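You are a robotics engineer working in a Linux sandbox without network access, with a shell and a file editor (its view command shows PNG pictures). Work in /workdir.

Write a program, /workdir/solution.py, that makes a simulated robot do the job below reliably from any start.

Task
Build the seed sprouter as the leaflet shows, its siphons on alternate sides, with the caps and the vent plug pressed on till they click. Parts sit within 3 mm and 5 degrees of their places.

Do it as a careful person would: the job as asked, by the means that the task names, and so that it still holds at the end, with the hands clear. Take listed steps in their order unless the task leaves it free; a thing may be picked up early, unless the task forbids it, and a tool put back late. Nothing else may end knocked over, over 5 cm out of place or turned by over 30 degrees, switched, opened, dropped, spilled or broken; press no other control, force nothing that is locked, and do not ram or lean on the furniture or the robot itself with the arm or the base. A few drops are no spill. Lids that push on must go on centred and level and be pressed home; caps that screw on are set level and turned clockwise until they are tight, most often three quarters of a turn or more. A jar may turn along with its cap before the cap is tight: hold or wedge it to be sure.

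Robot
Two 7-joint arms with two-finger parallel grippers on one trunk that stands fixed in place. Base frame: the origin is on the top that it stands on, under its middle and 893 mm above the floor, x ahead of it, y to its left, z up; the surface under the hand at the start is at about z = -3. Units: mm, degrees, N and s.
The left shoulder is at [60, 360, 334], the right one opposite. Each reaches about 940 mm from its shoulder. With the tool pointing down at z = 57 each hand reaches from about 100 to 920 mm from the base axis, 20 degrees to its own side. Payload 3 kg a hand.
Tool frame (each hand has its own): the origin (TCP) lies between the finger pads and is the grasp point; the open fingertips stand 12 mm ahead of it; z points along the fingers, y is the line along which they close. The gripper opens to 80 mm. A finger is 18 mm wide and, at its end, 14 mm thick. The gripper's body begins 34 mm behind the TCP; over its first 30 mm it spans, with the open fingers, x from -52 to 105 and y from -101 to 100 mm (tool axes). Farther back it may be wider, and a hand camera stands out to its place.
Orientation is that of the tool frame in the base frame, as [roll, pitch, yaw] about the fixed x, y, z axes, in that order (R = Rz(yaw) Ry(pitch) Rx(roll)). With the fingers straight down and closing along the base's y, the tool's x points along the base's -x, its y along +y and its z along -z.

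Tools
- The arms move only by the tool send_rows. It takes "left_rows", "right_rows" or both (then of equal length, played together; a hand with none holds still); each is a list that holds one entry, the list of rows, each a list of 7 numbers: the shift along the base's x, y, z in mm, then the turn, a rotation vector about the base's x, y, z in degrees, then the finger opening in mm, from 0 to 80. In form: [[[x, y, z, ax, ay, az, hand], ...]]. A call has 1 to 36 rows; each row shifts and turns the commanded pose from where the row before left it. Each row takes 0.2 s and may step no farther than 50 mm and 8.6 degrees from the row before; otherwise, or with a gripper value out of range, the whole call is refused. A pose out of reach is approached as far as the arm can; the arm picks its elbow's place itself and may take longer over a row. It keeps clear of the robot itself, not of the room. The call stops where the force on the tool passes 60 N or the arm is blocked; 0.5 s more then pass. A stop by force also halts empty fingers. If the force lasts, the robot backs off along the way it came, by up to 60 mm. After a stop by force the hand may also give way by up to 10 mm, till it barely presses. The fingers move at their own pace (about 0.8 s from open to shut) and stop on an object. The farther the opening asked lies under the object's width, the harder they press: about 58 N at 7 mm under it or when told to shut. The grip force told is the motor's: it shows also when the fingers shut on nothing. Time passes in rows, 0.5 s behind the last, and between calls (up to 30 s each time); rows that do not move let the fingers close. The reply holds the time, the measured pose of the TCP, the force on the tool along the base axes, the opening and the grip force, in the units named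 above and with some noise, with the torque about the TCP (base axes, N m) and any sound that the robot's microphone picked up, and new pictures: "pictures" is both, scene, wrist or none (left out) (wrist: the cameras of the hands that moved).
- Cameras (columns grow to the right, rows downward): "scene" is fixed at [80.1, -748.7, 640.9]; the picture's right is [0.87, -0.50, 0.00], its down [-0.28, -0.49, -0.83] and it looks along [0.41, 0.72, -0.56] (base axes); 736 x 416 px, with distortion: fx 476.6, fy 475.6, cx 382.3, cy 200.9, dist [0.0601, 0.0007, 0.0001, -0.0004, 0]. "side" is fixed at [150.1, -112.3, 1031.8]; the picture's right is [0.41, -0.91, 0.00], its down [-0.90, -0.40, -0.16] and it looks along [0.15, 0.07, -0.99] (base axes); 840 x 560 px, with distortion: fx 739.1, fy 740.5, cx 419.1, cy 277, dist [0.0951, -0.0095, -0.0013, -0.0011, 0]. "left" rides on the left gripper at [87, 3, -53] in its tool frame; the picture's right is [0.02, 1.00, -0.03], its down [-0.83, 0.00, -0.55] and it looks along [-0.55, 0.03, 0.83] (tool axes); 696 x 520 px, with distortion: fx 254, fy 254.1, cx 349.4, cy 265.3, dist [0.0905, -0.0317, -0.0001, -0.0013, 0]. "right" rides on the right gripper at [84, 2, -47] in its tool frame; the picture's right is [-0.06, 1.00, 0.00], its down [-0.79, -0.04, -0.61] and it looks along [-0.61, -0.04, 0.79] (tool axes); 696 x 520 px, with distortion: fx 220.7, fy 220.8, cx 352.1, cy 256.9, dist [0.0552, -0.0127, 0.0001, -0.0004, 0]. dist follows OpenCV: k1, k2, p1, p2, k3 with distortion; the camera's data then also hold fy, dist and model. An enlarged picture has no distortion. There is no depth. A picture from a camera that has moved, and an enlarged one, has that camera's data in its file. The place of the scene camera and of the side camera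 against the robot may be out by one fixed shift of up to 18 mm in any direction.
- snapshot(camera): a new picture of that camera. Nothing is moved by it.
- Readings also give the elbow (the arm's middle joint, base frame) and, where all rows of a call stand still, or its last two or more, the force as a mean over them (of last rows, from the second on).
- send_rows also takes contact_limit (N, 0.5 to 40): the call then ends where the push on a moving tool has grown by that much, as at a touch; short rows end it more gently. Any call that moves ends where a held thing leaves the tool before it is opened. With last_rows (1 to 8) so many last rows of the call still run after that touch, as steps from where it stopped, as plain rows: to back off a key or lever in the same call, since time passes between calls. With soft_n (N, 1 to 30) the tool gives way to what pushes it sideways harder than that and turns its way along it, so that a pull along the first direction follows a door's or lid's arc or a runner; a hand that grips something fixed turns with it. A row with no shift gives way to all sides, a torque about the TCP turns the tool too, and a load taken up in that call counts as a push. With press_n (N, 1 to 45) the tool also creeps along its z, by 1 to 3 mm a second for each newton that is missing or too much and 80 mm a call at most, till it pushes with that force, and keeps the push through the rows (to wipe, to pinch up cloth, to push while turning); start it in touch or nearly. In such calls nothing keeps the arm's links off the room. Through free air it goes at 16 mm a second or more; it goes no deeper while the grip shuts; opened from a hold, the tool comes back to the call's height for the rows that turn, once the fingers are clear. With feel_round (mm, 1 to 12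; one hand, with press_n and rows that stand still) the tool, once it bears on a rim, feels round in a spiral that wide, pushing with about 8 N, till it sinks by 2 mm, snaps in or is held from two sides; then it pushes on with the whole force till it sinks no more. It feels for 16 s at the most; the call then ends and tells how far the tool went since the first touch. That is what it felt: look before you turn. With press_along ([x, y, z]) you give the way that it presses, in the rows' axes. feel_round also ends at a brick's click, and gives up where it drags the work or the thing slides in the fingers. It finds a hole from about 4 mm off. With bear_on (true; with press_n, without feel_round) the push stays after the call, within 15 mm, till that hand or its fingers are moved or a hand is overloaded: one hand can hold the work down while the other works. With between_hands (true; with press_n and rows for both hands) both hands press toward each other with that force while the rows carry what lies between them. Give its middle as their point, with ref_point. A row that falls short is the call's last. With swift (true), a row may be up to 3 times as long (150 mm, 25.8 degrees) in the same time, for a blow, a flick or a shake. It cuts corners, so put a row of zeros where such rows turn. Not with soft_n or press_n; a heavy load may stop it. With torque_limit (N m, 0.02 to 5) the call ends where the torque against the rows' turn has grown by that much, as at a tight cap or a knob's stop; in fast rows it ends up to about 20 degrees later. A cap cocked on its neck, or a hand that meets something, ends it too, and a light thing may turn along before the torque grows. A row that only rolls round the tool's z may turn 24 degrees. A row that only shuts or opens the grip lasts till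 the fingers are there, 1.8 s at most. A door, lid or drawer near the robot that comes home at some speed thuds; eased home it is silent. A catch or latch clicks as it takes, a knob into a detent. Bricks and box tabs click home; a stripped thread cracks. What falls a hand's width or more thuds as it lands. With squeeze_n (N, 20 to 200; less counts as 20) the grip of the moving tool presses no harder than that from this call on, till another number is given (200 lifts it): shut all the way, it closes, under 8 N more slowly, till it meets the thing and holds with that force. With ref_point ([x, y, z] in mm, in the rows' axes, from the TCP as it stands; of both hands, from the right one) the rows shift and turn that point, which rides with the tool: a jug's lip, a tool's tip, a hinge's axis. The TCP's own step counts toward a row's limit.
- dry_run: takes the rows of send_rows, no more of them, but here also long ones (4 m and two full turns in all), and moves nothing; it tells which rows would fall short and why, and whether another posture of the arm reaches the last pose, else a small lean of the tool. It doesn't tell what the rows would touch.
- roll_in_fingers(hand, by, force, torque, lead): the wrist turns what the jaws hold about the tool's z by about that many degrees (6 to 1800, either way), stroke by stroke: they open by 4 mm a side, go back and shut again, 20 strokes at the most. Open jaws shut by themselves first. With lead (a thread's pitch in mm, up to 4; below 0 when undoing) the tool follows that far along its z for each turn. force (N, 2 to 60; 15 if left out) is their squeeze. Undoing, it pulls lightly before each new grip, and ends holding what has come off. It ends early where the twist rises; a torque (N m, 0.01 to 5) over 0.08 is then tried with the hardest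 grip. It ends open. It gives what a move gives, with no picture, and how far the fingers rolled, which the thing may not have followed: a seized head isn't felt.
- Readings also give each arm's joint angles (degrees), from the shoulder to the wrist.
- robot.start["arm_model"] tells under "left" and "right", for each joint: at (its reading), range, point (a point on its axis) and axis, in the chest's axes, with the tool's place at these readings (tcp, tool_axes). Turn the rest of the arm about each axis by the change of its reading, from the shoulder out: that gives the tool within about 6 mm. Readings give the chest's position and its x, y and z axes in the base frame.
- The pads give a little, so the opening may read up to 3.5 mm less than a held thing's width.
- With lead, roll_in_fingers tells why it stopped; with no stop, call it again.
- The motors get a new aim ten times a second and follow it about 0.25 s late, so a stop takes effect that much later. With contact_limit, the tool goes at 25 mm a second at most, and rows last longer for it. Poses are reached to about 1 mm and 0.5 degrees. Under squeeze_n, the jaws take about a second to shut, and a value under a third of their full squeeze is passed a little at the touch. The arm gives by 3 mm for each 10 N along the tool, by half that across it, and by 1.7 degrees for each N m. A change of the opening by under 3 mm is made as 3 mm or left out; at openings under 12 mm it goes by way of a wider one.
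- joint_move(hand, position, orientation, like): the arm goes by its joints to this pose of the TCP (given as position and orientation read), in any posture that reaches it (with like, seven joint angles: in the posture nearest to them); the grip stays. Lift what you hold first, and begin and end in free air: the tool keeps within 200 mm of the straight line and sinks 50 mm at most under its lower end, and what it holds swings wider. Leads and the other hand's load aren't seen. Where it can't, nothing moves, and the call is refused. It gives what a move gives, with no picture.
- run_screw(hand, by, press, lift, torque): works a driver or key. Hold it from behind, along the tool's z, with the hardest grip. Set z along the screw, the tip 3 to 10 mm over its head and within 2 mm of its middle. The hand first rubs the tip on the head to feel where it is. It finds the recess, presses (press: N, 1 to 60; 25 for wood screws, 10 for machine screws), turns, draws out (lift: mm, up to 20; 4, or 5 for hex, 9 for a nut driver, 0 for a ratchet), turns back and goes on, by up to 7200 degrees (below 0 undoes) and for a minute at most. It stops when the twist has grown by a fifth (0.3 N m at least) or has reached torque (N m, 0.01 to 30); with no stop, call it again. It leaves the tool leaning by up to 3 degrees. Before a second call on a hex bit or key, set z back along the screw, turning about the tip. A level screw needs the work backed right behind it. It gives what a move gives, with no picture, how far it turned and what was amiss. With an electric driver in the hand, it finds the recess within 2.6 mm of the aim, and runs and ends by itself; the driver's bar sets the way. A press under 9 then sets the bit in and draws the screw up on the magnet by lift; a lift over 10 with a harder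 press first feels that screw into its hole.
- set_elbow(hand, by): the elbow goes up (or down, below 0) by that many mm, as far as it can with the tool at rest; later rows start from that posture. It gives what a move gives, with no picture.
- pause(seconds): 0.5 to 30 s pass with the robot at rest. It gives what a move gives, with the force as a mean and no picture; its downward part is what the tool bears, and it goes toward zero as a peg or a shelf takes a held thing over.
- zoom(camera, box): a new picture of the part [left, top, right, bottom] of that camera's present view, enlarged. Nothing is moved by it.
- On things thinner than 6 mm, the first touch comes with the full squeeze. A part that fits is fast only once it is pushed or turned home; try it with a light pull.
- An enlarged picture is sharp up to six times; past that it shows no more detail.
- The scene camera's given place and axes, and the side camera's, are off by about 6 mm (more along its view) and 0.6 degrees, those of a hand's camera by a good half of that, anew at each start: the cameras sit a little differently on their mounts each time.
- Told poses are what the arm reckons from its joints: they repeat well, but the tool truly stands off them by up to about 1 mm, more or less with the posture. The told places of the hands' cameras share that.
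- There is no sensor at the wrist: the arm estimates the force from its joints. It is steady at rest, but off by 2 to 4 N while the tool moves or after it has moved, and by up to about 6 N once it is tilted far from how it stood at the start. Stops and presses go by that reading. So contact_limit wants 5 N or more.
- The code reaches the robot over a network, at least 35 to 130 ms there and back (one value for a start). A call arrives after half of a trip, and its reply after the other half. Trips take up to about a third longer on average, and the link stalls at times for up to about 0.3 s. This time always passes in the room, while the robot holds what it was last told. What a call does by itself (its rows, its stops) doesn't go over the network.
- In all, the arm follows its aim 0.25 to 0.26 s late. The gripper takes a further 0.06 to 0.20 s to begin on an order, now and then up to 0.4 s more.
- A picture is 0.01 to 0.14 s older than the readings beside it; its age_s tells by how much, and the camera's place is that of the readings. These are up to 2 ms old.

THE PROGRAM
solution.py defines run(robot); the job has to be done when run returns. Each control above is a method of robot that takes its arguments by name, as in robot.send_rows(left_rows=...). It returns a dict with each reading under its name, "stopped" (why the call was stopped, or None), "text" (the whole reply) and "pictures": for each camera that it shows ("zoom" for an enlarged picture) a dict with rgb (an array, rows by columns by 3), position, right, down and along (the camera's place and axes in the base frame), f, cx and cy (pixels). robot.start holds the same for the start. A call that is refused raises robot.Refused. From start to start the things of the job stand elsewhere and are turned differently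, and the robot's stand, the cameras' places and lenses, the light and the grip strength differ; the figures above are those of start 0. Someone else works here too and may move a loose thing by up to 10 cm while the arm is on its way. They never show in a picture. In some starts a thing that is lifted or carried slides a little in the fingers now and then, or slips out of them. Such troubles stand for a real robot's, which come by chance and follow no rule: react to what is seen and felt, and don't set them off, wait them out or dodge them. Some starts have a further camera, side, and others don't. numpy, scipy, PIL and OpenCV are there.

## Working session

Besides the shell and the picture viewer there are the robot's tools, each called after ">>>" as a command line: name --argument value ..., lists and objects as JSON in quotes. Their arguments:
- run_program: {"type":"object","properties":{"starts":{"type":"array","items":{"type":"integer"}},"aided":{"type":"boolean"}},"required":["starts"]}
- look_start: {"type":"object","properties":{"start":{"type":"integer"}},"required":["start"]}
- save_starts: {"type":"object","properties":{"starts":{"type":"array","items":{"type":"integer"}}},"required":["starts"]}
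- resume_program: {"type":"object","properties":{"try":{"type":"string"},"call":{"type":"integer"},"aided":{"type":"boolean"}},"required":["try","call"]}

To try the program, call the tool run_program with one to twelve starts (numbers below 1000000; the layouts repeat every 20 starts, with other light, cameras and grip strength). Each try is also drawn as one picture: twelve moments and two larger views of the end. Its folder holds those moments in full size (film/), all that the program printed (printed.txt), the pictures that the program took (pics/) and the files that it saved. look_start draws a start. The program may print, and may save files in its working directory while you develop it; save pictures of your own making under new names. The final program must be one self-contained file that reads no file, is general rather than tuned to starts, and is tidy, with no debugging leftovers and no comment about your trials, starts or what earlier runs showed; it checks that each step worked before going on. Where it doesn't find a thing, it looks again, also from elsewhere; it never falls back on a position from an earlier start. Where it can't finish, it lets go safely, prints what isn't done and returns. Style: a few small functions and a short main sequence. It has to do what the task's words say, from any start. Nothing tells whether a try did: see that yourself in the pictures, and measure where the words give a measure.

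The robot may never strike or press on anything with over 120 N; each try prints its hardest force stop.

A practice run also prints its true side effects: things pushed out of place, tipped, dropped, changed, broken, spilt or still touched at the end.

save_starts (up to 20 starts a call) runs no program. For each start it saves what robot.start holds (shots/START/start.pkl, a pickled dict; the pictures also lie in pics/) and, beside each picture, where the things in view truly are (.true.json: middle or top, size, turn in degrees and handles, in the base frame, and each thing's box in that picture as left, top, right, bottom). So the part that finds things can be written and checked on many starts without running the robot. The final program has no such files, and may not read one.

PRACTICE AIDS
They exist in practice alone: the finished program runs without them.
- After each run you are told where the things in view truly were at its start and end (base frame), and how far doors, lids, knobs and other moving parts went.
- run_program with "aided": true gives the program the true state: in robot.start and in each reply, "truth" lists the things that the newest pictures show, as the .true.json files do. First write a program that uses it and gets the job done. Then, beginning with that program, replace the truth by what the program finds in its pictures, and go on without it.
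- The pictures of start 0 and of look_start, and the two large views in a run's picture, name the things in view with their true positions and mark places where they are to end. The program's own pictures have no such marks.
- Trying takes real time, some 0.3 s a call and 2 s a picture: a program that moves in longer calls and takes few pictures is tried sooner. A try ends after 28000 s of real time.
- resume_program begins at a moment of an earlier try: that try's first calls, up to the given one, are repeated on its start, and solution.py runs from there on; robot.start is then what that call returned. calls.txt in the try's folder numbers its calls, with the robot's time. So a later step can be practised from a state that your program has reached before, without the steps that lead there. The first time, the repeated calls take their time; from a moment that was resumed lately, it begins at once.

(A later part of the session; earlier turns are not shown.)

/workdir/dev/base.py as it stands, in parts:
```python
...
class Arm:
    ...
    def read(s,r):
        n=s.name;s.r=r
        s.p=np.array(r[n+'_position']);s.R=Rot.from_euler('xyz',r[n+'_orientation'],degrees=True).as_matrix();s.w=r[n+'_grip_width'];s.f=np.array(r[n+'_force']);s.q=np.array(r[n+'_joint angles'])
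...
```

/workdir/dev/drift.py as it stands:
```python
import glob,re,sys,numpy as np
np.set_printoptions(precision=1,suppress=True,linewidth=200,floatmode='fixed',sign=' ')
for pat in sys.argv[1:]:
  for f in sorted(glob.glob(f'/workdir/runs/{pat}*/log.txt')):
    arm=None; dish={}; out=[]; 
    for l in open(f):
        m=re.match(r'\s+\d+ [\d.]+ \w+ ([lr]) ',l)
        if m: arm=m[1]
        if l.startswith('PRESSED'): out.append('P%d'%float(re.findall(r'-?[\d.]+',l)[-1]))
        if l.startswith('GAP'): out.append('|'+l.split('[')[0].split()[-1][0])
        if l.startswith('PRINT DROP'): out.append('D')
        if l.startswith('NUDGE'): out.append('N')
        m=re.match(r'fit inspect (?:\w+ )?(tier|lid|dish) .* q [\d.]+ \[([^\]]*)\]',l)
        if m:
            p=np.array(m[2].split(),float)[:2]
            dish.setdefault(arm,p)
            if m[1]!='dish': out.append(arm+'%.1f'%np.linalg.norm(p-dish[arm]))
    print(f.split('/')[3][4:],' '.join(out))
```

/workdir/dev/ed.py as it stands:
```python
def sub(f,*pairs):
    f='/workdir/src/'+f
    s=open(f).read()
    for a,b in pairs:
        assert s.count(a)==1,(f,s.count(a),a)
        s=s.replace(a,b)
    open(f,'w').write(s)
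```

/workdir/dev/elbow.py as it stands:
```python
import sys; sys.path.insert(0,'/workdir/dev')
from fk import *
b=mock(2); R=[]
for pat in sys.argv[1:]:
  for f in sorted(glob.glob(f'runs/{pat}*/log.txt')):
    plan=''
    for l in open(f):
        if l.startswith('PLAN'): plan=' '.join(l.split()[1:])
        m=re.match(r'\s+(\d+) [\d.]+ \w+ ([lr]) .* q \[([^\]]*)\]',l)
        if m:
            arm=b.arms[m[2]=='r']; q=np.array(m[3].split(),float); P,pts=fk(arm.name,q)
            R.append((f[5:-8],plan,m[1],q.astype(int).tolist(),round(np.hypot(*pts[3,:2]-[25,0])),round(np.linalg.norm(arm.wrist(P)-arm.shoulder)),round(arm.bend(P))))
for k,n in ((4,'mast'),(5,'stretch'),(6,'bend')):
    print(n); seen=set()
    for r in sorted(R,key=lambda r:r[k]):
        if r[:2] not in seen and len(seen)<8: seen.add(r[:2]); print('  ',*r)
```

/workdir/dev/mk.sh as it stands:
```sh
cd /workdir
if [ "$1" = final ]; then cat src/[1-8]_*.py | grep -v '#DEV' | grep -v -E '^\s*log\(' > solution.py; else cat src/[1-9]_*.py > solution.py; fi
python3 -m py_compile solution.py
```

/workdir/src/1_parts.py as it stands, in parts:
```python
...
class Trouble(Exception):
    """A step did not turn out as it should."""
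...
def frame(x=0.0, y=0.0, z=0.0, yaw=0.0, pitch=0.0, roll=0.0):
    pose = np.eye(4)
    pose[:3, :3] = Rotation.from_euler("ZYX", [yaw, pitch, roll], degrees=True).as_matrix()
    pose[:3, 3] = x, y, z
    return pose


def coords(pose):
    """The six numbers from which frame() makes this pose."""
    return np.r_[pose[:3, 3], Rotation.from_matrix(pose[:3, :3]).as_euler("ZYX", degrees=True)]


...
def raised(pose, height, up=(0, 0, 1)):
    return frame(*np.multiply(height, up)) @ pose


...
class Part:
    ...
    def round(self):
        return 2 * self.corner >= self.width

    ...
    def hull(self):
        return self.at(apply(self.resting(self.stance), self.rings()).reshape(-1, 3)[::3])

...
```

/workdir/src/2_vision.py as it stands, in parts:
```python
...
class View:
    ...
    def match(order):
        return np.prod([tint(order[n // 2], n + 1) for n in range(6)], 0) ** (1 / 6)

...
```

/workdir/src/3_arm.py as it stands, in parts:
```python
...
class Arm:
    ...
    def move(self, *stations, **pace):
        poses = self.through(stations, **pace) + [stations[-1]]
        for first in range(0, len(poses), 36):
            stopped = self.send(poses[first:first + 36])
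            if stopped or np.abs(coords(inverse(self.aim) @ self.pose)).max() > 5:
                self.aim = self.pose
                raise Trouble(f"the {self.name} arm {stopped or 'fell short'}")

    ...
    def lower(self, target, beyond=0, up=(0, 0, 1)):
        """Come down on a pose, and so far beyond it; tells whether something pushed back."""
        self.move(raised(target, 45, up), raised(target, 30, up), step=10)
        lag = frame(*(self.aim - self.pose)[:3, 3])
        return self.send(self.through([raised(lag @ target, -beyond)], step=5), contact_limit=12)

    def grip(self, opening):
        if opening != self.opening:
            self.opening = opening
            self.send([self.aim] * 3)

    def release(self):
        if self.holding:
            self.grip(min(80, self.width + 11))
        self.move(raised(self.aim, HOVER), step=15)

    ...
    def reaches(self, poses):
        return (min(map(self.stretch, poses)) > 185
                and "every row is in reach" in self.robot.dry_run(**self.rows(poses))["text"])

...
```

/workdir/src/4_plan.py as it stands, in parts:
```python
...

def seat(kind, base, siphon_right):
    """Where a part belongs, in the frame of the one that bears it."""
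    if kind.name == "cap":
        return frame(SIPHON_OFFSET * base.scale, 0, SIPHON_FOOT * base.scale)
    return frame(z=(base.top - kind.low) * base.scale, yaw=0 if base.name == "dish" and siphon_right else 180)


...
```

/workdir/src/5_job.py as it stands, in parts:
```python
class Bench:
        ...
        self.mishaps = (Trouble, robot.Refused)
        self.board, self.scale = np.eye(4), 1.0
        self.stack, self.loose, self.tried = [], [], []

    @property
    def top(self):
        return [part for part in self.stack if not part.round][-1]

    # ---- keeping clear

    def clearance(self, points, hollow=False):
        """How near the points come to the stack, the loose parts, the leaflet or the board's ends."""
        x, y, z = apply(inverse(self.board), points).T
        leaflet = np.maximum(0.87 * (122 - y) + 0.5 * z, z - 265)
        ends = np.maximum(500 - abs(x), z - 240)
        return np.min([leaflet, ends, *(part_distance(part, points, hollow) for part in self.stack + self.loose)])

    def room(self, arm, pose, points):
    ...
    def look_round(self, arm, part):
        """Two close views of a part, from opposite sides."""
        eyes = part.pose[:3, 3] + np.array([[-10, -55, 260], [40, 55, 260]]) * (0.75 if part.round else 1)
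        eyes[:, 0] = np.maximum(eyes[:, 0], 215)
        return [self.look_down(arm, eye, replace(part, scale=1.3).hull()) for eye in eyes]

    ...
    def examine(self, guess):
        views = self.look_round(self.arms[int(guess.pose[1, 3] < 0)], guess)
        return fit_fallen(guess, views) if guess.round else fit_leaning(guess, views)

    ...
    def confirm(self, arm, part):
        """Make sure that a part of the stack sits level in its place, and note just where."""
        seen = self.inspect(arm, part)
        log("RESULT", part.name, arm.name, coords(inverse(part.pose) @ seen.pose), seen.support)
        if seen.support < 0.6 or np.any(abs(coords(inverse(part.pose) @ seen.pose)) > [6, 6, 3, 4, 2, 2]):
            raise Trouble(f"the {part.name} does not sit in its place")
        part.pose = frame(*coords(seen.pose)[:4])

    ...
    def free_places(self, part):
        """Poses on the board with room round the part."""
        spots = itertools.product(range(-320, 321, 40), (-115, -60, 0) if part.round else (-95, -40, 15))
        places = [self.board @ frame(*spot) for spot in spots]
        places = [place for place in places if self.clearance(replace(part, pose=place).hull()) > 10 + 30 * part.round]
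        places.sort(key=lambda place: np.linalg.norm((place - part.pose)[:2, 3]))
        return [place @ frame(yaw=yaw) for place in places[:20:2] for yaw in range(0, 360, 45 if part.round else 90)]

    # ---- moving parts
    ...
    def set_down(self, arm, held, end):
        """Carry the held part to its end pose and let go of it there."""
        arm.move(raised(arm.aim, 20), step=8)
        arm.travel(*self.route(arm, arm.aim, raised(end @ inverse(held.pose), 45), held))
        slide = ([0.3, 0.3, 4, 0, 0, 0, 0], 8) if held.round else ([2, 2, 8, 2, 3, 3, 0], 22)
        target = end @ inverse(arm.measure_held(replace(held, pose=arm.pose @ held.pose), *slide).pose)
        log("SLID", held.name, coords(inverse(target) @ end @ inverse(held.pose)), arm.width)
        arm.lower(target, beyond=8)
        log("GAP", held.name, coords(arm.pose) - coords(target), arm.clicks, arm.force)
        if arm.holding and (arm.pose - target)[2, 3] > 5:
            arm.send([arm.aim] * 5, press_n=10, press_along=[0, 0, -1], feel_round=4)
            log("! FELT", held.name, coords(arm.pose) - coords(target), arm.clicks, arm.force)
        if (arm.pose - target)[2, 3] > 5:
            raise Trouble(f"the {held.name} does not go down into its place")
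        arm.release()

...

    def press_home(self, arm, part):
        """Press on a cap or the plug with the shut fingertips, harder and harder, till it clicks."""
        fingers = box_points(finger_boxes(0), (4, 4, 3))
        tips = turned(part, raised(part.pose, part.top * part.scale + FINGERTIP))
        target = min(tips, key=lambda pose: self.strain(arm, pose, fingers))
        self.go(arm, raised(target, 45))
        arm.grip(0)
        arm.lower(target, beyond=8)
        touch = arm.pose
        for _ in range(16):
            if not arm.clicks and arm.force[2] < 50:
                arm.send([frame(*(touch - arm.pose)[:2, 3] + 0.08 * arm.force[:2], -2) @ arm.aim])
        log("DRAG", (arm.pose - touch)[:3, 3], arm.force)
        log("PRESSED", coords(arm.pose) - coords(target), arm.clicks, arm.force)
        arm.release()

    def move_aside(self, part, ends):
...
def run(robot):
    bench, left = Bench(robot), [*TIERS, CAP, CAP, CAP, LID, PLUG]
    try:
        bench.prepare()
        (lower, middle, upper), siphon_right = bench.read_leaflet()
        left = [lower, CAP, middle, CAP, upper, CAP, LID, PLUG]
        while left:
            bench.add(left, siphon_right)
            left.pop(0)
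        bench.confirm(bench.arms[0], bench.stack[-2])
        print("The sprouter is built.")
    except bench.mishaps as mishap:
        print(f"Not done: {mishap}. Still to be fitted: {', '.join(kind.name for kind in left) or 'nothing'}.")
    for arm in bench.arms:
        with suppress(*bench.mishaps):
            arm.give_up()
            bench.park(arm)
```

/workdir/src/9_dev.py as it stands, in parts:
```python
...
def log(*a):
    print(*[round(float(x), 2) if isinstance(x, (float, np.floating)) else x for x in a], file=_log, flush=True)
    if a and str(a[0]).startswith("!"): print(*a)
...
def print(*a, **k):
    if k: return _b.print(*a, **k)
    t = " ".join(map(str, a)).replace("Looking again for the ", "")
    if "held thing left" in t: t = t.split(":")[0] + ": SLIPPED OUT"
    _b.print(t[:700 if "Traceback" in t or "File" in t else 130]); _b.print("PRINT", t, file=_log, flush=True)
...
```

```bash
cd /workdir && python3 - <<'E'
import sys; sys.path.insert(0,'dev')
from ed import sub
sub('3_arm.py',
('''        if self.holding:
            self.grip(min(80, self.width + 11))
''','''        """Open by a little first, so that a clinging pad does not drag the part along, and rise."""
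        if self.holding:
            for wider in (3, 8):
                self.grip(min(80, self.width + wider))
'''),
('''        return (min(map(self.stretch, poses)) > 185
''','''        return (min(map(self.stretch, poses)) > 185 and min(map(self.bend, poses)) > -15
'''))
sub('5_job.py',
('''        places = [self.board @ frame(*spot) for spot in spots]
        places = [place for place in places if self.clearance(replace(part, pose=place).hull()) > 10 + 30 * part.round]
        places.sort(key=lambda place: np.linalg.norm((place - part.pose)[:2, 3]))
        return [place @ frame(yaw=yaw) for place in places[:20:2] for yaw in range(0, 360, 45 if part.round else 90)]
''','''        moved = sorted((replace(part, pose=self.board @ frame(*spot)) for spot in spots), key=part.distance)
        places = [there.pose for there in moved if self.clearance(there.hull()) > 10 + 30 * part.round
                  and not any(map(there.overlaps, self.loose))]
        return [place @ frame(yaw=yaw) for place in places[:20:2] for yaw in range(0, 360, 45 if part.round else 90)]
'''),
('''    def press_home(self, arm, part):
        """Press on a cap or the plug with the shut fingertips, harder and harder, till it clicks."""
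        fingers''','''    def touch(self, arm, part):
        """Set the shut fingertips on a cap or the plug. Returns the hand's pose."""
        fingers'''),
('''        arm.lower(target, beyond=8)
        touch = arm.pose
''','''        if not arm.lower(target, beyond=10):
            raise Trouble(f"the fingertips did not meet the {part.name}")
        return arm.pose

    def press_home(self, arm, part):
        """Press on a cap or the plug harder and harder, and straight down, till it clicks."""
        touch = self.touch(arm, part)
'''),
('''        log("PRESSED", coords(arm.pose) - coords(target), arm.clicks, arm.force)
        arm.release()
''','''        log("PRESSED", coords(arm.pose) - coords(touch), arm.clicks, arm.force)
        arm.move(touch, step=4)
        arm.release()

    def straighten(self):
        """The stack's joints have some play: slide its top by the plug till it stands right over the dish."""
        lid, plug = self.stack[-2:]
        arm = self.nearer_arm(lid)
        for _ in range(5):
            self.confirm(arm, lid)
            shift = (arm.dish - lid.pose)[:2, 3]
            log("NUDGE", shift)
            if np.linalg.norm(shift) < 1:
                return
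            touch = self.touch(arm, replace(plug, pose=lid.pose @ seat(plug, lid)))
            arm.move(raised(touch, -3), frame(*shift, -3) @ touch, frame(*shift, 1) @ touch, step=1)
            arm.release()
        self.confirm(arm, lid)
'''),
('''        views = self.look_round(self.arms[int(guess.pose[1, 3] < 0)], guess)''','''        views = self.look_round(self.nearer_arm(guess), guess)'''),
('''    # ---- keeping clear
''','''    def nearer_arm(self, part):
        return self.arms[int(part.pose[1, 3] < 0)]

    # ---- keeping clear
'''),
('''        bench.confirm(bench.arms[0], bench.stack[-2])
''','''        bench.straighten()
'''))
sub('4_plan.py',('def seat(kind, base, siphon_right):','def seat(kind, base, siphon_right=True):'))
E
sed -i 's/^SABOTAGE = .*/SABOTAGE = {}/' src/9_dev.py; sh dev/mk.sh; grep -B1 -h "w 0.0" runs/02[01]*/log.txt | grep contact_limit | grep "w 0.0" | grep -v -c stopped;  grep -h contact_limit runs/02[01]*/log.txt | grep "w 0.0" | grep -v stopped | cut -c1-200 | head -5
```

```text
0
```

>>> run_program --starts '[120,121,122,123,124,125,126,127,128,129,130,131]'

```text
start 120: the program ran to its end; ended at 667 s after 407 calls; force stops 0; side effects: none; picture: runs/030_start120/film.png
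truly, at the start (base frame, mm): sprouting tier middle [425.0, -354.0, 24.0], turned 74.0 degrees; sprouting tier middle [393.0, -183.0, 24.0], turned -159.0 degrees; sprouting tier middle [316.0, 273.0, 24.0], turned 95.0 degrees; sprouter lid middle [346.0, 120.0, 19.0], turned -173.0 degrees; siphon cap middle [231.0, 124.0, 14.0], turned 105.0 degrees; siphon cap middle [226.0, 91.0, 14.0], turned 44.0 degrees; siphon cap middle [284.0, -218.0, 14.0], turned -168.0 degrees; vent plug middle [323.0, -354.0, 17.0], turned 9.0 degrees; sprouter leaflet middle [565.0, -15.0, 124.0], turned -81.0 degrees; drip dish middle [350.0, -47.0, 30.0], turned -81.0 degrees
truly, at the end (base frame, mm): sprouting tier middle [350.0, -47.0, 67.0], turned -80.0 degrees; sprouting tier middle [350.0, -48.0, 96.0], turned 100.0 degrees; sprouting tier middle [350.0, -48.0, 126.0], turned -80.0 degrees; sprouter lid middle [350.0, -47.0, 151.0], turned -170.0 degrees; siphon cap middle [354.0, -73.0, 67.0], turned 84.0 degrees; siphon cap middle [345.0, -22.0, 97.0], turned -36.0 degrees; siphon cap middle [354.0, -73.0, 127.0], turned -107.0 degrees; vent plug middle [350.0, -47.0, 167.0], turned 19.0 degrees
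green tier: the green tier is no longer where it was
The sprouter is built.

start 121: the program ran to its end; ended at 625 s after 383 calls; force stops 0; side effects: none; picture: runs/030_start121/film.png
truly, at the start (base frame, mm): sprouting tier middle [411.0, 169.0, 17.0], turned -82.0 degrees; sprouting tier middle [431.0, 329.0, 17.0], turned 73.0 degrees; sprouting tier middle [368.0, -132.0, 17.0], turned 86.0 degrees; sprouter lid middle [345.0, -268.0, 12.0], turned 178.0 degrees; siphon cap middle [304.0, 231.0, 7.0], turned 39.0 degrees; siphon cap middle [293.0, 187.0, 7.0], turned 126.0 degrees; siphon cap middle [227.0, -118.0, 7.0], turned 8.0 degrees; vent plug middle [211.0, -251.0, 11.0], turned -99.0 degrees; sprouter leaflet middle [594.0, 19.0, 119.0], turned -98.0 degrees; drip dish middle [363.0, 30.0, 23.0], turned -99.0 degrees; sprouter kit board middle [334.0, 35.0, 0.0], turned -99.0 degrees
truly, at the end (base frame, mm): sprouting tier middle [364.0, 30.0, 59.0], turned -99.0 degrees; sprouting tier middle [364.0, 30.0, 89.0], turned 81.0 degrees; sprouting tier middle [364.0, 30.0, 119.0], turned -100.0 degrees; sprouter lid middle [363.0, 30.0, 143.0], turned -100.0 degrees; siphon cap middle [360.0, 5.0, 60.0], turned 39.0 degrees; siphon cap middle [368.0, 56.0, 90.0], turned 65.0 degrees; siphon cap middle [360.0, 5.0, 119.0], turned 7.0 degrees; vent plug middle [363.0, 30.0, 159.0], turned -50.0 degrees; misting bottle middle [355.0, 602.0, 105.0], turned 161.0 degrees
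truly, parts that move: misting bottle trigger turns from 0 (shut) to 20 (open) degrees: -0 at the start, -0 to -0 on the way, -0 at the end
The sprouter is built.

start 122: the program ran to its end; ended at 644 s after 374 calls; force stops 0; side effects: none; picture: runs/030_start122/film.png
truly, at the start (base frame, mm): sprouting tier middle [346.0, -332.0, 17.0], turned 179.0 degrees; sprouting tier middle [394.0, 84.0, 17.0], turned -76.0 degrees; sprouting tier middle [422.0, 224.0, 17.0], turned 17.0 degrees; sprouter lid middle [355.0, -194.0, 12.0], turned 8.0 degrees; siphon cap middle [273.0, 172.0, 8.0], turned -169.0 degrees; siphon cap middle [262.0, 114.0, 8.0], turned 81.0 degrees; siphon cap middle [210.0, -214.0, 8.0], turned -146.0 degrees; vent plug middle [214.0, -345.0, 12.0], turned 102.0 degrees; sprouter leaflet middle [598.0, -100.0, 119.0], turned -97.0 degrees; drip dish middle [352.0, -55.0, 24.0], turned -96.0 degrees; sprouter kit board middle [322.0, -51.0, 0.0], turned -96.0 degrees
truly, at the end (base frame, mm): sprouting tier middle [353.0, -55.0, 60.0], turned -97.0 degrees; sprouting tier middle [352.0, -55.0, 90.0], turned 83.0 degrees; sprouting tier middle [352.0, -55.0, 120.0], turned -97.0 degrees; sprouter lid middle [352.0, -55.0, 145.0], turned -7.0 degrees; siphon cap middle [350.0, -81.0, 61.0], turned -70.0 degrees; siphon cap middle [355.0, -29.0, 90.0], turned 81.0 degrees; siphon cap middle [349.0, -81.0, 120.0], turned -124.0 degrees; vent plug middle [352.0, -55.0, 160.0], turned -178.0 degrees; misting bottle trigger middle [344.0, 508.0, 175.0], turned to -0.0 degrees (shut 0.0, open 20.0); misting bottle middle [315.0, 517.0, 105.0], turned 164.0 degrees
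truly, parts that move: misting bottle trigger turns from 0 (shut) to 20 (open) degrees: -0 at the start, -0 to -0 on the way, -0 at the end
The sprouter is built.

start 123: the program ran to its end; ended at 655 s after 373 calls; force stops 0; side effects: none; picture: runs/030_start123/film.png
truly, at the start (base frame, mm): sprouting tier middle [432.0, -335.0, 17.0], turned -47.0 degrees; sprouting tier middle [401.0, -187.0, 17.0], turned 113.0 degrees; sprouting tier middle [329.0, 125.0, 17.0], turned 105.0 degrees; sprouter lid middle [297.0, 261.0, 12.0], turned 93.0 degrees; siphon cap middle [191.0, 143.0, 8.0], turned 97.0 degrees; siphon cap middle [213.0, 75.0, 8.0], turned 17.0 degrees; siphon cap middle [278.0, -225.0, 8.0], turned -60.0 degrees; vent plug middle [294.0, -328.0, 10.0], turned -68.0 degrees; sprouter leaflet middle [568.0, -25.0, 118.0], turned -77.0 degrees; drip dish middle [342.0, -36.0, 24.0], turned -77.0 degrees; sprouter kit board middle [314.0, -42.0, 0.0], turned -77.0 degrees
truly, at the end (base frame, mm): sprouting tier middle [343.0, -36.0, 59.0], turned -76.0 degrees; sprouting tier middle [343.0, -37.0, 89.0], turned 104.0 degrees; sprouting tier middle [342.0, -36.0, 118.0], turned -76.0 degrees; sprouter lid middle [343.0, -35.0, 143.0], turned 104.0 degrees; siphon cap middle [349.0, -61.0, 60.0], turned 175.0 degrees; siphon cap middle [337.0, -12.0, 89.0], turned -63.0 degrees; siphon cap middle [348.0, -61.0, 119.0], turned -20.0 degrees; vent plug middle [343.0, -35.0, 158.0], turned -38.0 degrees
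truly, parts that move: misting bottle trigger turns from 0 (shut) to 20 (open) degrees: -0 at the start, -0 to -0 on the way, -0 at the end
The sprouter is built.

start 124: the program ran to its end; ended at 644 s after 391 calls; force stops 0; side effects: none; picture: runs/030_start124/film.png
truly, at the start (base frame, mm): sprouting tier middle [404.0, 180.0, 23.0], turned 90.0 degrees; sprouting tier middle [359.0, -135.0, 23.0], turned -80.0 degrees; sprouting tier middle [431.0, 321.0, 23.0], turned -90.0 degrees; sprouter lid middle [325.0, -285.0, 18.0], turned -102.0 degrees; siphon cap middle [286.0, 225.0, 13.0], turned -23.0 degrees; siphon cap middle [287.0, 168.0, 13.0], turned -132.0 degrees; siphon cap middle [243.0, -119.0, 13.0], turned -86.0 degrees; vent plug middle [207.0, -254.0, 17.0], turned -99.0 degrees; misting bottle trigger middle [371.0, 591.0, 181.0], turned to -0.0 degrees (shut 0.0, open 20.0); misting bottle middle [343.0, 601.0, 111.0], turned 161.0 degrees; sprouter leaflet middle [579.0, 13.0, 127.0], turned -99.0 degrees
truly, at the end (base frame, mm): sprouting tier middle [357.0, 28.0, 65.0], turned -99.0 degrees; sprouting tier middle [357.0, 28.0, 95.0], turned 81.0 degrees; sprouting tier middle [357.0, 29.0, 125.0], turned -99.0 degrees; sprouter lid middle [356.0, 30.0, 149.0], turned -99.0 degrees; siphon cap middle [353.0, 3.0, 66.0], turned -84.0 degrees; siphon cap middle [361.0, 54.0, 96.0], turned -133.0 degrees; siphon cap middle [353.0, 3.0, 125.0], turned -110.0 degrees; vent plug middle [356.0, 30.0, 165.0], turned -49.0 degrees; misting bottle middle [343.0, 601.0, 111.0], turned 161.0 degrees
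truly, parts that move: misting bottle trigger turns from 0 (shut) to 20 (open) degrees: -0 at the start, -0 to -0 on the way, -0 at the end
The sprouter is built.

start 125: the program ran to its end; ended at 877 s after 518 calls; force stops 0; side effects: none; picture: runs/030_start125/film.png
truly, at the start (base frame, mm): sprouting tier middle [373.0, -369.0, 22.0], turned 141.0 degrees; sprouting tier middle [364.0, 97.0, 22.0], turned 121.0 degrees; sprouting tier middle [394.0, -200.0, 22.0], turned 88.0 degrees; sprouter lid middle [363.0, 247.0, 17.0], turned 179.0 degrees; siphon cap middle [257.0, 141.0, 12.0], turned -70.0 degrees; siphon cap middle [264.0, 61.0, 12.0], turned -55.0 degrees; siphon cap middle [262.0, -248.0, 12.0], turned -44.0 degrees; vent plug middle [272.0, -374.0, 16.0], turned -87.0 degrees; sprouter leaflet middle [596.0, -64.0, 123.0], turned -86.0 degrees; drip dish middle [362.0, -68.0, 28.0], turned -87.0 degrees; sprouter kit board middle [332.0, -69.0, 5.0], turned -87.0 degrees
truly, at the end (base frame, mm): sprouting tier middle [362.0, -68.0, 64.0], turned -87.0 degrees; sprouting tier middle [362.0, -68.0, 94.0], turned 93.0 degrees; sprouting tier middle [363.0, -67.0, 124.0], turned -87.0 degrees; sprouter lid middle [363.0, -67.0, 148.0], turned -177.0 degrees; siphon cap middle [363.0, -93.0, 65.0], turned -153.0 degrees; siphon cap middle [361.0, -42.0, 95.0], turned -55.0 degrees; siphon cap middle [364.0, -92.0, 124.0], turned -4.0 degrees; vent plug middle [363.0, -67.0, 164.0], turned -37.0 degrees; misting bottle trigger middle [265.0, 487.0, 180.0], turned to -0.0 degrees (shut 0.0, open 20.0); misting bottle middle [236.0, 491.0, 110.0], turned 173.0 degrees
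truly, parts that move: misting bottle trigger turns from 0 (shut) to 20 (open) degrees: -0 at the start, -0 to -0 on the way, -0 at the end
green tier: SLIPPED OUT
orange tier: SLIPPED OUT
purple tier: the purple tier is no longer where it was
The sprouter is built.

start 126: the program ran to its end; ended at 683 s after 413 calls; force stops 0; side effects: none; picture: runs/030_start126/film.png
truly, at the start (base frame, mm): sprouting tier middle [338.0, -268.0, 18.0], turned 89.0 degrees; sprouting tier middle [376.0, 186.0, 18.0], turned -16.0 degrees; sprouting tier middle [358.0, 27.0, 18.0], turned 78.0 degrees; sprouter lid middle [320.0, -415.0, 13.0], turned -141.0 degrees; siphon cap middle [237.0, 101.0, 9.0], turned 0.0 degrees; siphon cap middle [233.0, 19.0, 9.0], turned 23.0 degrees; siphon cap middle [207.0, -283.0, 9.0], turned -96.0 degrees; vent plug middle [176.0, -390.0, 11.0], turned 115.0 degrees; sprouter leaflet middle [552.0, -138.0, 123.0], turned -96.0 degrees; drip dish middle [324.0, -116.0, 24.0], turned -95.0 degrees; sprouter kit board middle [295.0, -114.0, 1.0], turned -95.0 degrees
truly, at the end (base frame, mm): sprouting tier middle [325.0, -116.0, 60.0], turned -95.0 degrees; sprouting tier middle [325.0, -116.0, 89.0], turned 85.0 degrees; sprouting tier middle [324.0, -116.0, 118.0], turned -95.0 degrees; sprouter lid middle [324.0, -116.0, 143.0], turned -95.0 degrees; siphon cap middle [323.0, -142.0, 60.0], turned -99.0 degrees; siphon cap middle [327.0, -91.0, 90.0], turned -57.0 degrees; siphon cap middle [322.0, -142.0, 119.0], turned -48.0 degrees; vent plug middle [324.0, -116.0, 158.0], turned -154.0 degrees; misting bottle trigger middle [301.0, 446.0, 176.0], turned to -0.0 degrees (shut 0.0, open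 20.0); misting bottle middle [272.0, 454.0, 106.0], turned 165.0 degrees
truly, parts that move: misting bottle trigger turns from 0 (shut) to 20 (open) degrees: -0 at the start, -0 to -0 on the way, -0 at the end
lid: the lid is no longer where it was
The sprouter is built.

start 127: the program ran to its end; ended at 617 s after 360 calls; force stops 0; side effects: none; picture: runs/030_start127/film.png
truly, at the start (base frame, mm): sprouting tier middle [384.0, -205.0, 23.0], turned 100.0 degrees; sprouting tier middle [321.0, 238.0, 23.0], turned 83.0 degrees; sprouting tier middle [341.0, 105.0, 23.0], turned 94.0 degrees; sprouter lid middle [393.0, -353.0, 18.0], turned -120.0 degrees; siphon cap middle [200.0, 126.0, 14.0], turned -76.0 degrees; siphon cap middle [222.0, 68.0, 14.0], turned 47.0 degrees; siphon cap middle [280.0, -225.0, 14.0], turned 10.0 degrees; vent plug middle [294.0, -366.0, 18.0], turned -80.0 degrees; sprouter leaflet middle [554.0, 38.0, 126.0], turned -80.0 degrees; drip dish middle [341.0, -54.0, 29.0], turned -80.0 degrees; sprouter kit board middle [313.0, -59.0, 6.0], turned -80.0 degrees
truly, at the end (base frame, mm): sprouting tier middle [342.0, -54.0, 65.0], turned -80.0 degrees; sprouting tier middle [342.0, -54.0, 94.0], turned 100.0 degrees; sprouting tier middle [342.0, -54.0, 124.0], turned -80.0 degrees; sprouter lid middle [341.0, -54.0, 148.0], turned -80.0 degrees; siphon cap middle [346.0, -79.0, 66.0], turned -156.0 degrees; siphon cap middle [338.0, -29.0, 95.0], turned -33.0 degrees; siphon cap middle [346.0, -79.0, 124.0], turned 66.0 degrees; vent plug middle [341.0, -54.0, 163.0], turned -49.0 degrees
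The sprouter is built.

start 128: the program ran to its end; ended at 631 s after 379 calls; force stops 0; side effects: none; picture: runs/030_start128/film.png
truly, at the start (base frame, mm): sprouting tier middle [353.0, 198.0, 19.0], turned 0.0 degrees; sprouting tier middle [333.0, -257.0, 19.0], turned 86.0 degrees; sprouting tier middle [338.0, 48.0, 19.0], turned 87.0 degrees; sprouter lid middle [309.0, -395.0, 14.0], turned -108.0 degrees; siphon cap middle [225.0, 104.0, 10.0], turned -69.0 degrees; siphon cap middle [232.0, 39.0, 10.0], turned -21.0 degrees; siphon cap middle [189.0, -262.0, 10.0], turned -164.0 degrees; vent plug middle [183.0, -381.0, 12.0], turned -162.0 degrees; sprouter leaflet middle [549.0, -191.0, 122.0], turned -92.0 degrees; drip dish middle [316.0, -107.0, 26.0], turned -93.0 degrees; misting bottle trigger middle [271.0, 453.0, 178.0], turned to -0.0 degrees (shut 0.0, open 20.0); sprouter kit board middle [286.0, -106.0, 3.0], turned -93.0 degrees; misting bottle middle [242.0, 460.0, 108.0], turned 167.0 degrees
truly, at the end (base frame, mm): sprouting tier middle [316.0, -107.0, 61.0], turned -93.0 degrees; sprouting tier middle [316.0, -108.0, 91.0], turned 87.0 degrees; sprouting tier middle [316.0, -107.0, 120.0], turned -92.0 degrees; sprouter lid middle [316.0, -108.0, 144.0], turned -2.0 degrees; siphon cap middle [315.0, -133.0, 62.0], turned 11.0 degrees; siphon cap middle [317.0, -82.0, 91.0], turned -81.0 degrees; siphon cap middle [315.0, -133.0, 120.0], turned -103.0 degrees; vent plug middle [316.0, -108.0, 160.0], turned -63.0 degrees; misting bottle trigger middle [271.0, 453.0, 178.0], turned to -0.0 degrees (shut 0.0, open 20.0); misting bottle middle [242.0, 460.0, 108.0], turned 167.0 degrees;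 sprouter leaflet middle [549.0, -191.0, 122.0], turned -92.0 degrees
truly, parts that move: misting bottle trigger turns from 0 (shut) to 20 (open) degrees: -0 at the start, -0 to -0 on the way, -0 at the end
orange tier: the orange tier is no longer where it was
The sprouter is built.

start 129: the program ran to its end; ended at 605 s after 353 calls; force stops 0; side effects: none; picture: runs/030_start129/film.png
truly, at the start (base frame, mm): sprouting tier middle [416.0, 33.0, 20.0], turned 75.0 degrees; sprouting tier middle [357.0, -276.0, 20.0], turned -3.0 degrees; sprouting tier middle [439.0, 182.0, 20.0], turned 63.0 degrees; sprouter lid middle [297.0, -421.0, 15.0], turned 71.0 degrees; siphon cap middle [299.0, 97.0, 10.0], turned 87.0 degrees; siphon cap middle [289.0, 30.0, 10.0], turned -69.0 degrees; siphon cap middle [213.0, -245.0, 10.0], turned 7.0 degrees; vent plug middle [191.0, -369.0, 13.0], turned -99.0 degrees; sprouter leaflet middle [564.0, -220.0, 120.0], turned -100.0 degrees; misting bottle trigger middle [390.0, 448.0, 178.0], turned to -0.0 degrees (shut 0.0, open 20.0); drip dish middle [359.0, -114.0, 26.0], turned -100.0 degrees; sprouter kit board middle [329.0, -109.0, 3.0], turned -100.0 degrees; misting bottle middle [362.0, 458.0, 108.0], turned 160.0 degrees
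truly, at the end (base frame, mm): sprouting tier middle [359.0, -115.0, 63.0], turned -101.0 degrees; sprouting tier middle [359.0, -115.0, 93.0], turned 79.0 degrees; sprouting tier middle [359.0, -114.0, 123.0], turned -101.0 degrees; sprouter lid middle [359.0, -114.0, 147.0], turned 169.0 degrees; siphon cap middle [354.0, -140.0, 63.0], turned 88.0 degrees; siphon cap middle [364.0, -89.0, 93.0], turned -46.0 degrees; siphon cap middle [354.0, -139.0, 123.0], turned 67.0 degrees; vent plug middle [359.0, -114.0, 163.0], turned 1.0 degrees; misting bottle trigger middle [390.0, 448.0, 178.0], turned to -0.0 degrees (shut 0.0, open 20.0); misting bottle middle [362.0, 458.0, 108.0], turned 160.0 degrees; sprouter leaflet middle [564.0, -220.0, 120.0], turned -100.0 degrees
truly, parts that move: misting bottle trigger turns from 0 (shut) to 20 (open) degrees: -0 at the start, -0 to -0 on the way, -0 at the end
cap: the cap is no longer where it was
The sprouter is built.

start 130: the program ran to its end; ended at 586 s after 351 calls; force stops 0; side effects: none; picture: runs/030_start130/film.png
truly, at the start (base frame, mm): sprouting tier middle [358.0, 66.0, 17.0], turned 95.0 degrees; sprouting tier middle [359.0, 233.0, 17.0], turned 101.0 degrees; sprouting tier middle [374.0, -381.0, 17.0], turned 127.0 degrees; sprouter lid middle [377.0, -212.0, 12.0], turned 100.0 degrees; siphon cap middle [230.0, 137.0, 8.0], turned 36.0 degrees; siphon cap middle [251.0, 54.0, 8.0], turned 134.0 degrees; siphon cap middle [254.0, -235.0, 8.0], turned -55.0 degrees; vent plug middle [256.0, -372.0, 12.0], turned -88.0 degrees; sprouter leaflet middle [593.0, -43.0, 114.0], turned -85.0 degrees; drip dish middle [347.0, -66.0, 24.0], turned -88.0 degrees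; sprouter kit board middle [318.0, -67.0, 0.0], turned -88.0 degrees
truly, at the end (base frame, mm): sprouting tier middle [347.0, -67.0, 60.0], turned -88.0 degrees; sprouting tier middle [348.0, -67.0, 89.0], turned 92.0 degrees; sprouting tier middle [348.0, -66.0, 119.0], turned -88.0 degrees; sprouter lid middle [348.0, -66.0, 144.0], turned 92.0 degrees; siphon cap middle [348.0, -93.0, 60.0], turned 56.0 degrees; siphon cap middle [347.0, -41.0, 90.0], turned 93.0 degrees; siphon cap middle [349.0, -92.0, 120.0], turned -15.0 degrees; vent plug middle [348.0, -66.0, 160.0], turned -28.0 degrees; misting bottle trigger middle [253.0, 489.0, 175.0], turned to -0.0 degrees (shut 0.0, open 20.0); misting bottle middle [223.0, 493.0, 105.0], turned 172.0 degrees
truly, parts that move: misting bottle trigger turns from 0 (shut) to 20 (open) degrees: -0 at the start, -0 to -0 on the way, -0 at the end
The sprouter is built.

start 131: the program ran to its end; ended at 736 s after 440 calls; force stops 0; side effects: none; picture: runs/030_start131/film.png
truly, at the start (base frame, mm): sprouting tier middle [334.0, 101.0, 19.0], turned 95.0 degrees; sprouting tier middle [375.0, -197.0, 19.0], turned 83.0 degrees; sprouting tier middle [319.0, 252.0, 19.0], turned 84.0 degrees; sprouter lid middle [371.0, -364.0, 14.0], turned 90.0 degrees; siphon cap middle [208.0, 144.0, 10.0], turned 8.0 degrees; siphon cap middle [211.0, 71.0, 10.0], turned -151.0 degrees; siphon cap middle [221.0, -229.0, 10.0], turned 110.0 degrees; vent plug middle [267.0, -369.0, 14.0], turned -83.0 degrees; sprouter leaflet middle [565.0, -61.0, 117.0], turned -87.0 degrees; drip dish middle [334.0, -61.0, 26.0], turned -83.0 degrees; sprouter kit board middle [304.0, -64.0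, 3.0], turned -83.0 degrees
truly, at the end (base frame, mm): sprouting tier middle [334.0, -61.0, 61.0], turned -83.0 degrees; sprouting tier middle [334.0, -61.0, 91.0], turned 97.0 degrees; sprouting tier middle [334.0, -60.0, 120.0], turned -83.0 degrees; sprouter lid middle [334.0, -60.0, 144.0], turned 97.0 degrees; siphon cap middle [337.0, -87.0, 62.0], turned 28.0 degrees; siphon cap middle [331.0, -36.0, 91.0], turned 105.0 degrees; siphon cap middle [337.0, -86.0, 121.0], turned 169.0 degrees; vent plug middle [334.0, -60.0, 160.0], turned -34.0 degrees; misting bottle trigger middle [197.0, 485.0, 177.0], turned to -0.0 degrees (shut 0.0, open 20.0); misting bottle middle [167.0, 487.0, 108.0], turned 177.0 degrees
truly, parts that move: misting bottle trigger turns from 0 (shut) to 20 (open) degrees: -0 at the start, -0 to -0 on the way, -0 at the end
orange tier: the orange tier is no longer where it was
cap: SLIPPED OUT
The sprouter is built.
```

```bash
cd /workdir && mkdir -p bak/src030 && cp src/*.py bak/src030/; python3 dev/drift.py 030; python3 dev/elbow.py 030 | head -6; grep -c set_e runs/030*/log.txt | tr '\n' ' '; grep -E "NUDGE|inspect dish" runs/030_start124/log.txt | cut -c1-100; grep -h -B1 "SLIPPED" runs/0{1[4-9],2*,3*}*/log.txt | grep -v -E "^--|PRINT" | sed -E 's/ F .*stopped//' | cut -c1-100
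```

```text
start120 |t r0.4 r0.3 |c r0.8 |t r0.8 r0.6 |c P35 r0.3 |t r0.9 l1.0 |c P28 l1.7 |l l1.0 l0.9 |p P18 r2.1 N r0.8 N
start121 |t l0.7 r0.9 |c P36 l0.2 |t l0.6 r0.1 |c P39 r1.6 |t r0.6 l1.0 |c P41 l0.9 |l l0.9 l0.9 |p P17 l0.3 N
start122 |t r1.3 r1.3 |c P0 l0.5 |t l1.0 r1.5 |c P24 l0.3 |t l0.7 l0.6 |c P22 r1.3 |l r0.4 l0.5 |p P30 r0.6 N
start123 |t r0.8 r0.7 |c r0.8 |t r0.6 r0.6 |c P27 r0.6 |t r0.6 l0.6 |c P19 r1.3 |l r0.5 l0.6 |p P16 r1.1 N r0.8 N
start124 |t l0.7 r0.7 |c P34 r0.7 |t r0.8 l0.7 |c P43 l0.6 |t l1.5 l1.6 |c P36 l1.8 |l l2.5 l3.0 |p P17 l3.8 N l0.9 N
start125 |t r1.1 r1.1 |c P37 l0.4 r0.6 |t r1.0 l1.1 |c P36 r0.8 r1.1 |t r0.4 l1.0 |c P28 r0.5 |l r0.6 l0.9 |p P17 r1.1 N r1.2 N r0.8 N
start126 |t l0.6 r0.9 |c P30 r0.3 |t r0.5 r0.5 |c P38 r0.3 |t r0.4 l0.8 |c P23 r0.8 l0.6 |l l0.9 r1.1 |p r1.1 N r0.3 N
start127 |t r0.4 r0.3 |c P19 r0.4 |t r0.1 r0.5 |c P26 r0.9 |t r0.5 l0.5 |c r0.4 |l r0.3 l0.5 |p P1 r0.5 N
start128 |t l1.1 r1.0 |c l1.2 r1.6 |t r0.9 r0.9 |c P0 r0.7 |t r0.7 l1.0 |c P21 r0.7 |l r1.0 r1.1 |p r0.5 N
start129 |t r0.5 r0.6 |c r0.5 |t r0.9 l0.6 l0.7 |c l0.6 |t l1.2 l1.2 |c r1.9 |l r0.6 r0.6 |p r0.8 N
start130 |t l1.3 r1.6 |c r1.0 |t r0.1 l0.5 |c r0.4 |t r1.6 l1.7 |c r2.3 |l r2.2 l2.2 |p P20 r2.8 N r0.5 N
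start131 |t r1.2 r1.1 |c r1.5 r1.2 |t r0.7 r0.8 r0.9 |c r0.9 |t r0.7 l0.7 |c r0.0 |l r1.1 l0.9 |p P30 r1.3 N r0.7 N
mast
   030_start124 cap left [ 0. 0. 15. 18. 0. 0.] 219 [-83, -33, 117, 114, 31, 89, -6] 171 514 82
   030_start123 purple tier right [ 52.34 17. 28.2 -90. 0. 0. ] 230 [-79, -30, 115, 113, 29, 92, -3] 177 519 85
   030_start127  40 [68, 32, 2, 81, -44, 109, -47] 184 632 101
   030_start125 plug left [ 0. 0. 23.9 -72. 0. 0. ] 457 [56, 64, 29, 63, -31, 59, -72] 194 682 57
   030_start127 purple tier right [ 52.14 17. 28.06 -90. 0. 0. ] 246 [-79, -26, 115, 116, 27, 90, -2] 194 507 85
runs/030_start120/log.txt:1 runs/030_start121/log.txt:0 runs/030_start122/log.txt:1 runs/030_start123/log.txt:3 runs/030_start124/log.txt:2 runs/030_start125/log.txt:1 runs/030_start126/log.txt:3 runs/030_start127/log.txt:1 runs/030_start128/log.txt:5 runs/030_start129/log.txt:1 runs/030_start130/log.txt:0 runs/030_start131/log.txt:2 fit inspect dish [27] score 0.97 q 1.0 [356.01  28.91   6.03 -98.74  -0.09  -0.04] d [-0.21  0.12  0
fit inspect dish [46] score 0.97 q 1.0 [356.18  28.99   6.38 -98.76  -0.17  -0.1 ] d [-0.32  0.28  0
fit inspect dish [74] score 0.97 q 1.0 [355.87  28.99   5.6  -98.77  -0.06   0.  ] d [-0.27 -0.03 -0
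NUDGE [-2.96  2.4 ]
NUDGE [ 0.36 -0.79]
   78 123.1 send_ r  [371.6, -268.2, 91.5]': 'row 4 (right hand): the held thing left the tool; the 
   84 121.4 send_ r  [402.3, -220.9, 102.8]': 'row 8 (right hand): the held thing left the tool; the
   266 476.2 send_ l  [356.7, 85.4, 50.8]': 'row 10 (left hand): the held thing left the tool; the c
   504 851.3 send_ r  [393.5, -352.7, 49.2]': 'row 4 (right hand): the held thing left the tool; the
   270 495.9 send_ r  [319.4, -308.2, 97.1]': 'row 8 (right hand): the held thing left the tool; the
   483 914.1 send_ r  [275.4, -351.3, 41.2]': 'row 11 (right hand): the held thing left the tool; th
   275 434.2 send_ r  [260.6, 205.6, 83.4]': 'row 4 (right hand): the held thing left the tool; the 
   85 126.1 send_ r  [393.1, -316.1, 52.7]': 'row 4 (right hand): the held thing left the tool; the 
   205 324.5 send_ l  [307.9, -22.2, 132.2]': 'row 8 (left hand): the held thing left the tool; the 
   214 334.4 send_ r  [210.8, 71.2, 36.0]': 'row 4 (right hand): the held thing left the tool; the c
```

```bash
cd /workdir && sh dev/mk.sh final && wc solution.py && awk 'length>120{print FILENAME": "FNR": "length}' solution.py; python3 -m pyflakes solution.py 2>&1 | head; python3 -m pycodestyle --max-line-length=120 solution.py 2>&1 | head; python3 - <<'E'
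import ast
t=ast.parse(open('/workdir/solution.py').read())
F=[(n.end_lineno-n.lineno+1,n.name,bool(ast.get_docstring(n))) for n in ast.walk(t) if isinstance(n,ast.FunctionDef)]
print(len(F),sorted(F)[::-1][:14]); print([f[1] for f in F if not f[2] and f[0]>3])
E
cp -r src /tmp/src_before; sh dev/mk.sh; grep -h READ runs/0[23]*/log.txt | awk '{print $2,$4,$6}' | sort | uniq -c; grep -h READ runs/0[23]*/log.txt | python3 -c "
import sys,re,numpy as np
a=np.array([[float(x) for x in re.findall(r'-?\d+\.\d*',l)] for l in sys.stdin]); print(a.min(0),a.max(0))"
```

```text
  969  5841 47964 solution.py
python3.13: No module named pyflakes
python3.13: No module named pycodestyle
104 [(24, 'candidates', True), (23, 'tier_order', True), (23, 'survey', True), (23, 'fit', True), (22, 'add', True), (18, 'search', True), (17, 'run', False), (17, 'mount_error', True), (16, 'take', True), (16, 'move_aside', True), (16, 'matched_rays', True), (16, 'contour', True), (15, 'silhouette', True), (15, 'mount', True)]
['frame', 'refind', 'part_distance', 'run', '__init__', 'project', 'rays', 'misses', 'tint', '__init__', 'note', 'rows', 'send', 'move', 'grip', '__init__', 'go', 'park', 'look_down', 'calibrate', 'find_dish', 'read_leaflet']
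     54 ['green 'orange 'purple
[  0.79   9.11   4.35 -27.01   5.12] [ 9.76 22.58 19.26 -9.96 21.97]
```

```bash
cd /workdir && grep READ runs/0[123]*/log.txt | python3 -c "
import sys,re,numpy as np
R=[]
for l in sys.stdin:
    v=[float(x) for x in re.findall(r'-?\d+\.\d*',l.split('READ')[1])]
    if len(v)==5: R.append((round(v[1]/v[0],2),v[1],l.split('/')[1]))
print(len(R),sorted(R)[:8]); print(sorted(R,key=lambda r:r[1])[:8])"; grep -B3 READ runs/0[23]*/log.txt | grep -c "send_" ; for f in runs/0[23]*/log.txt; do awk '/joint r/{n=0} /send_ l/{n++} /^READ/{print n; exit}' $f; done | sort | uniq -c
```

```text
68 [(1.76, 16.78, '018_start4'), (1.89, 18.46, '020_start7'), (2.02, 17.26, '030_start127'), (2.17, 15.96, '023_start4'), (2.27, 21.04, '026_start113'), (2.44, 9.11, '030_start130'), (2.64, 12.26, '021_start105'), (2.64, 17.55, '019_start9')]
[(2.44, 9.11, '030_start130'), (4.75, 10.27, '020_start10'), (4.97, 10.79, '019_start10'), (2.77, 11.45, '020_start5'), (2.93, 11.5, '019_start5'), (4.94, 11.61, '021_start110'), (3.17, 11.87, '023_start12'), (3.08, 11.88, '022_start12')]
108
     34 1
     20 2
```

```bash
cd /workdir && python3 - <<'E'
import re,glob,cv2,numpy as np
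ims=[]
for r in ('030_start130','018_start4','020_start7','021_start105'):
    n=None
    for l in open(f'runs/{r}/log.txt'):
        m=re.match(r'\s+(\d+) ',l)
        if m: n=int(m[1])
        if l.startswith('READ'): break
    f=sorted(glob.glob(f'runs/{r}/pics/*zoom*.png')); 
    ims.append(cv2.resize(cv2.imread(f[5]),(600,300)))
cv2.imwrite('/tmp/o.png',np.vstack([np.hstack(ims[:2]),np.hstack(ims[2:])]))
E
```

```text
(no output)
```

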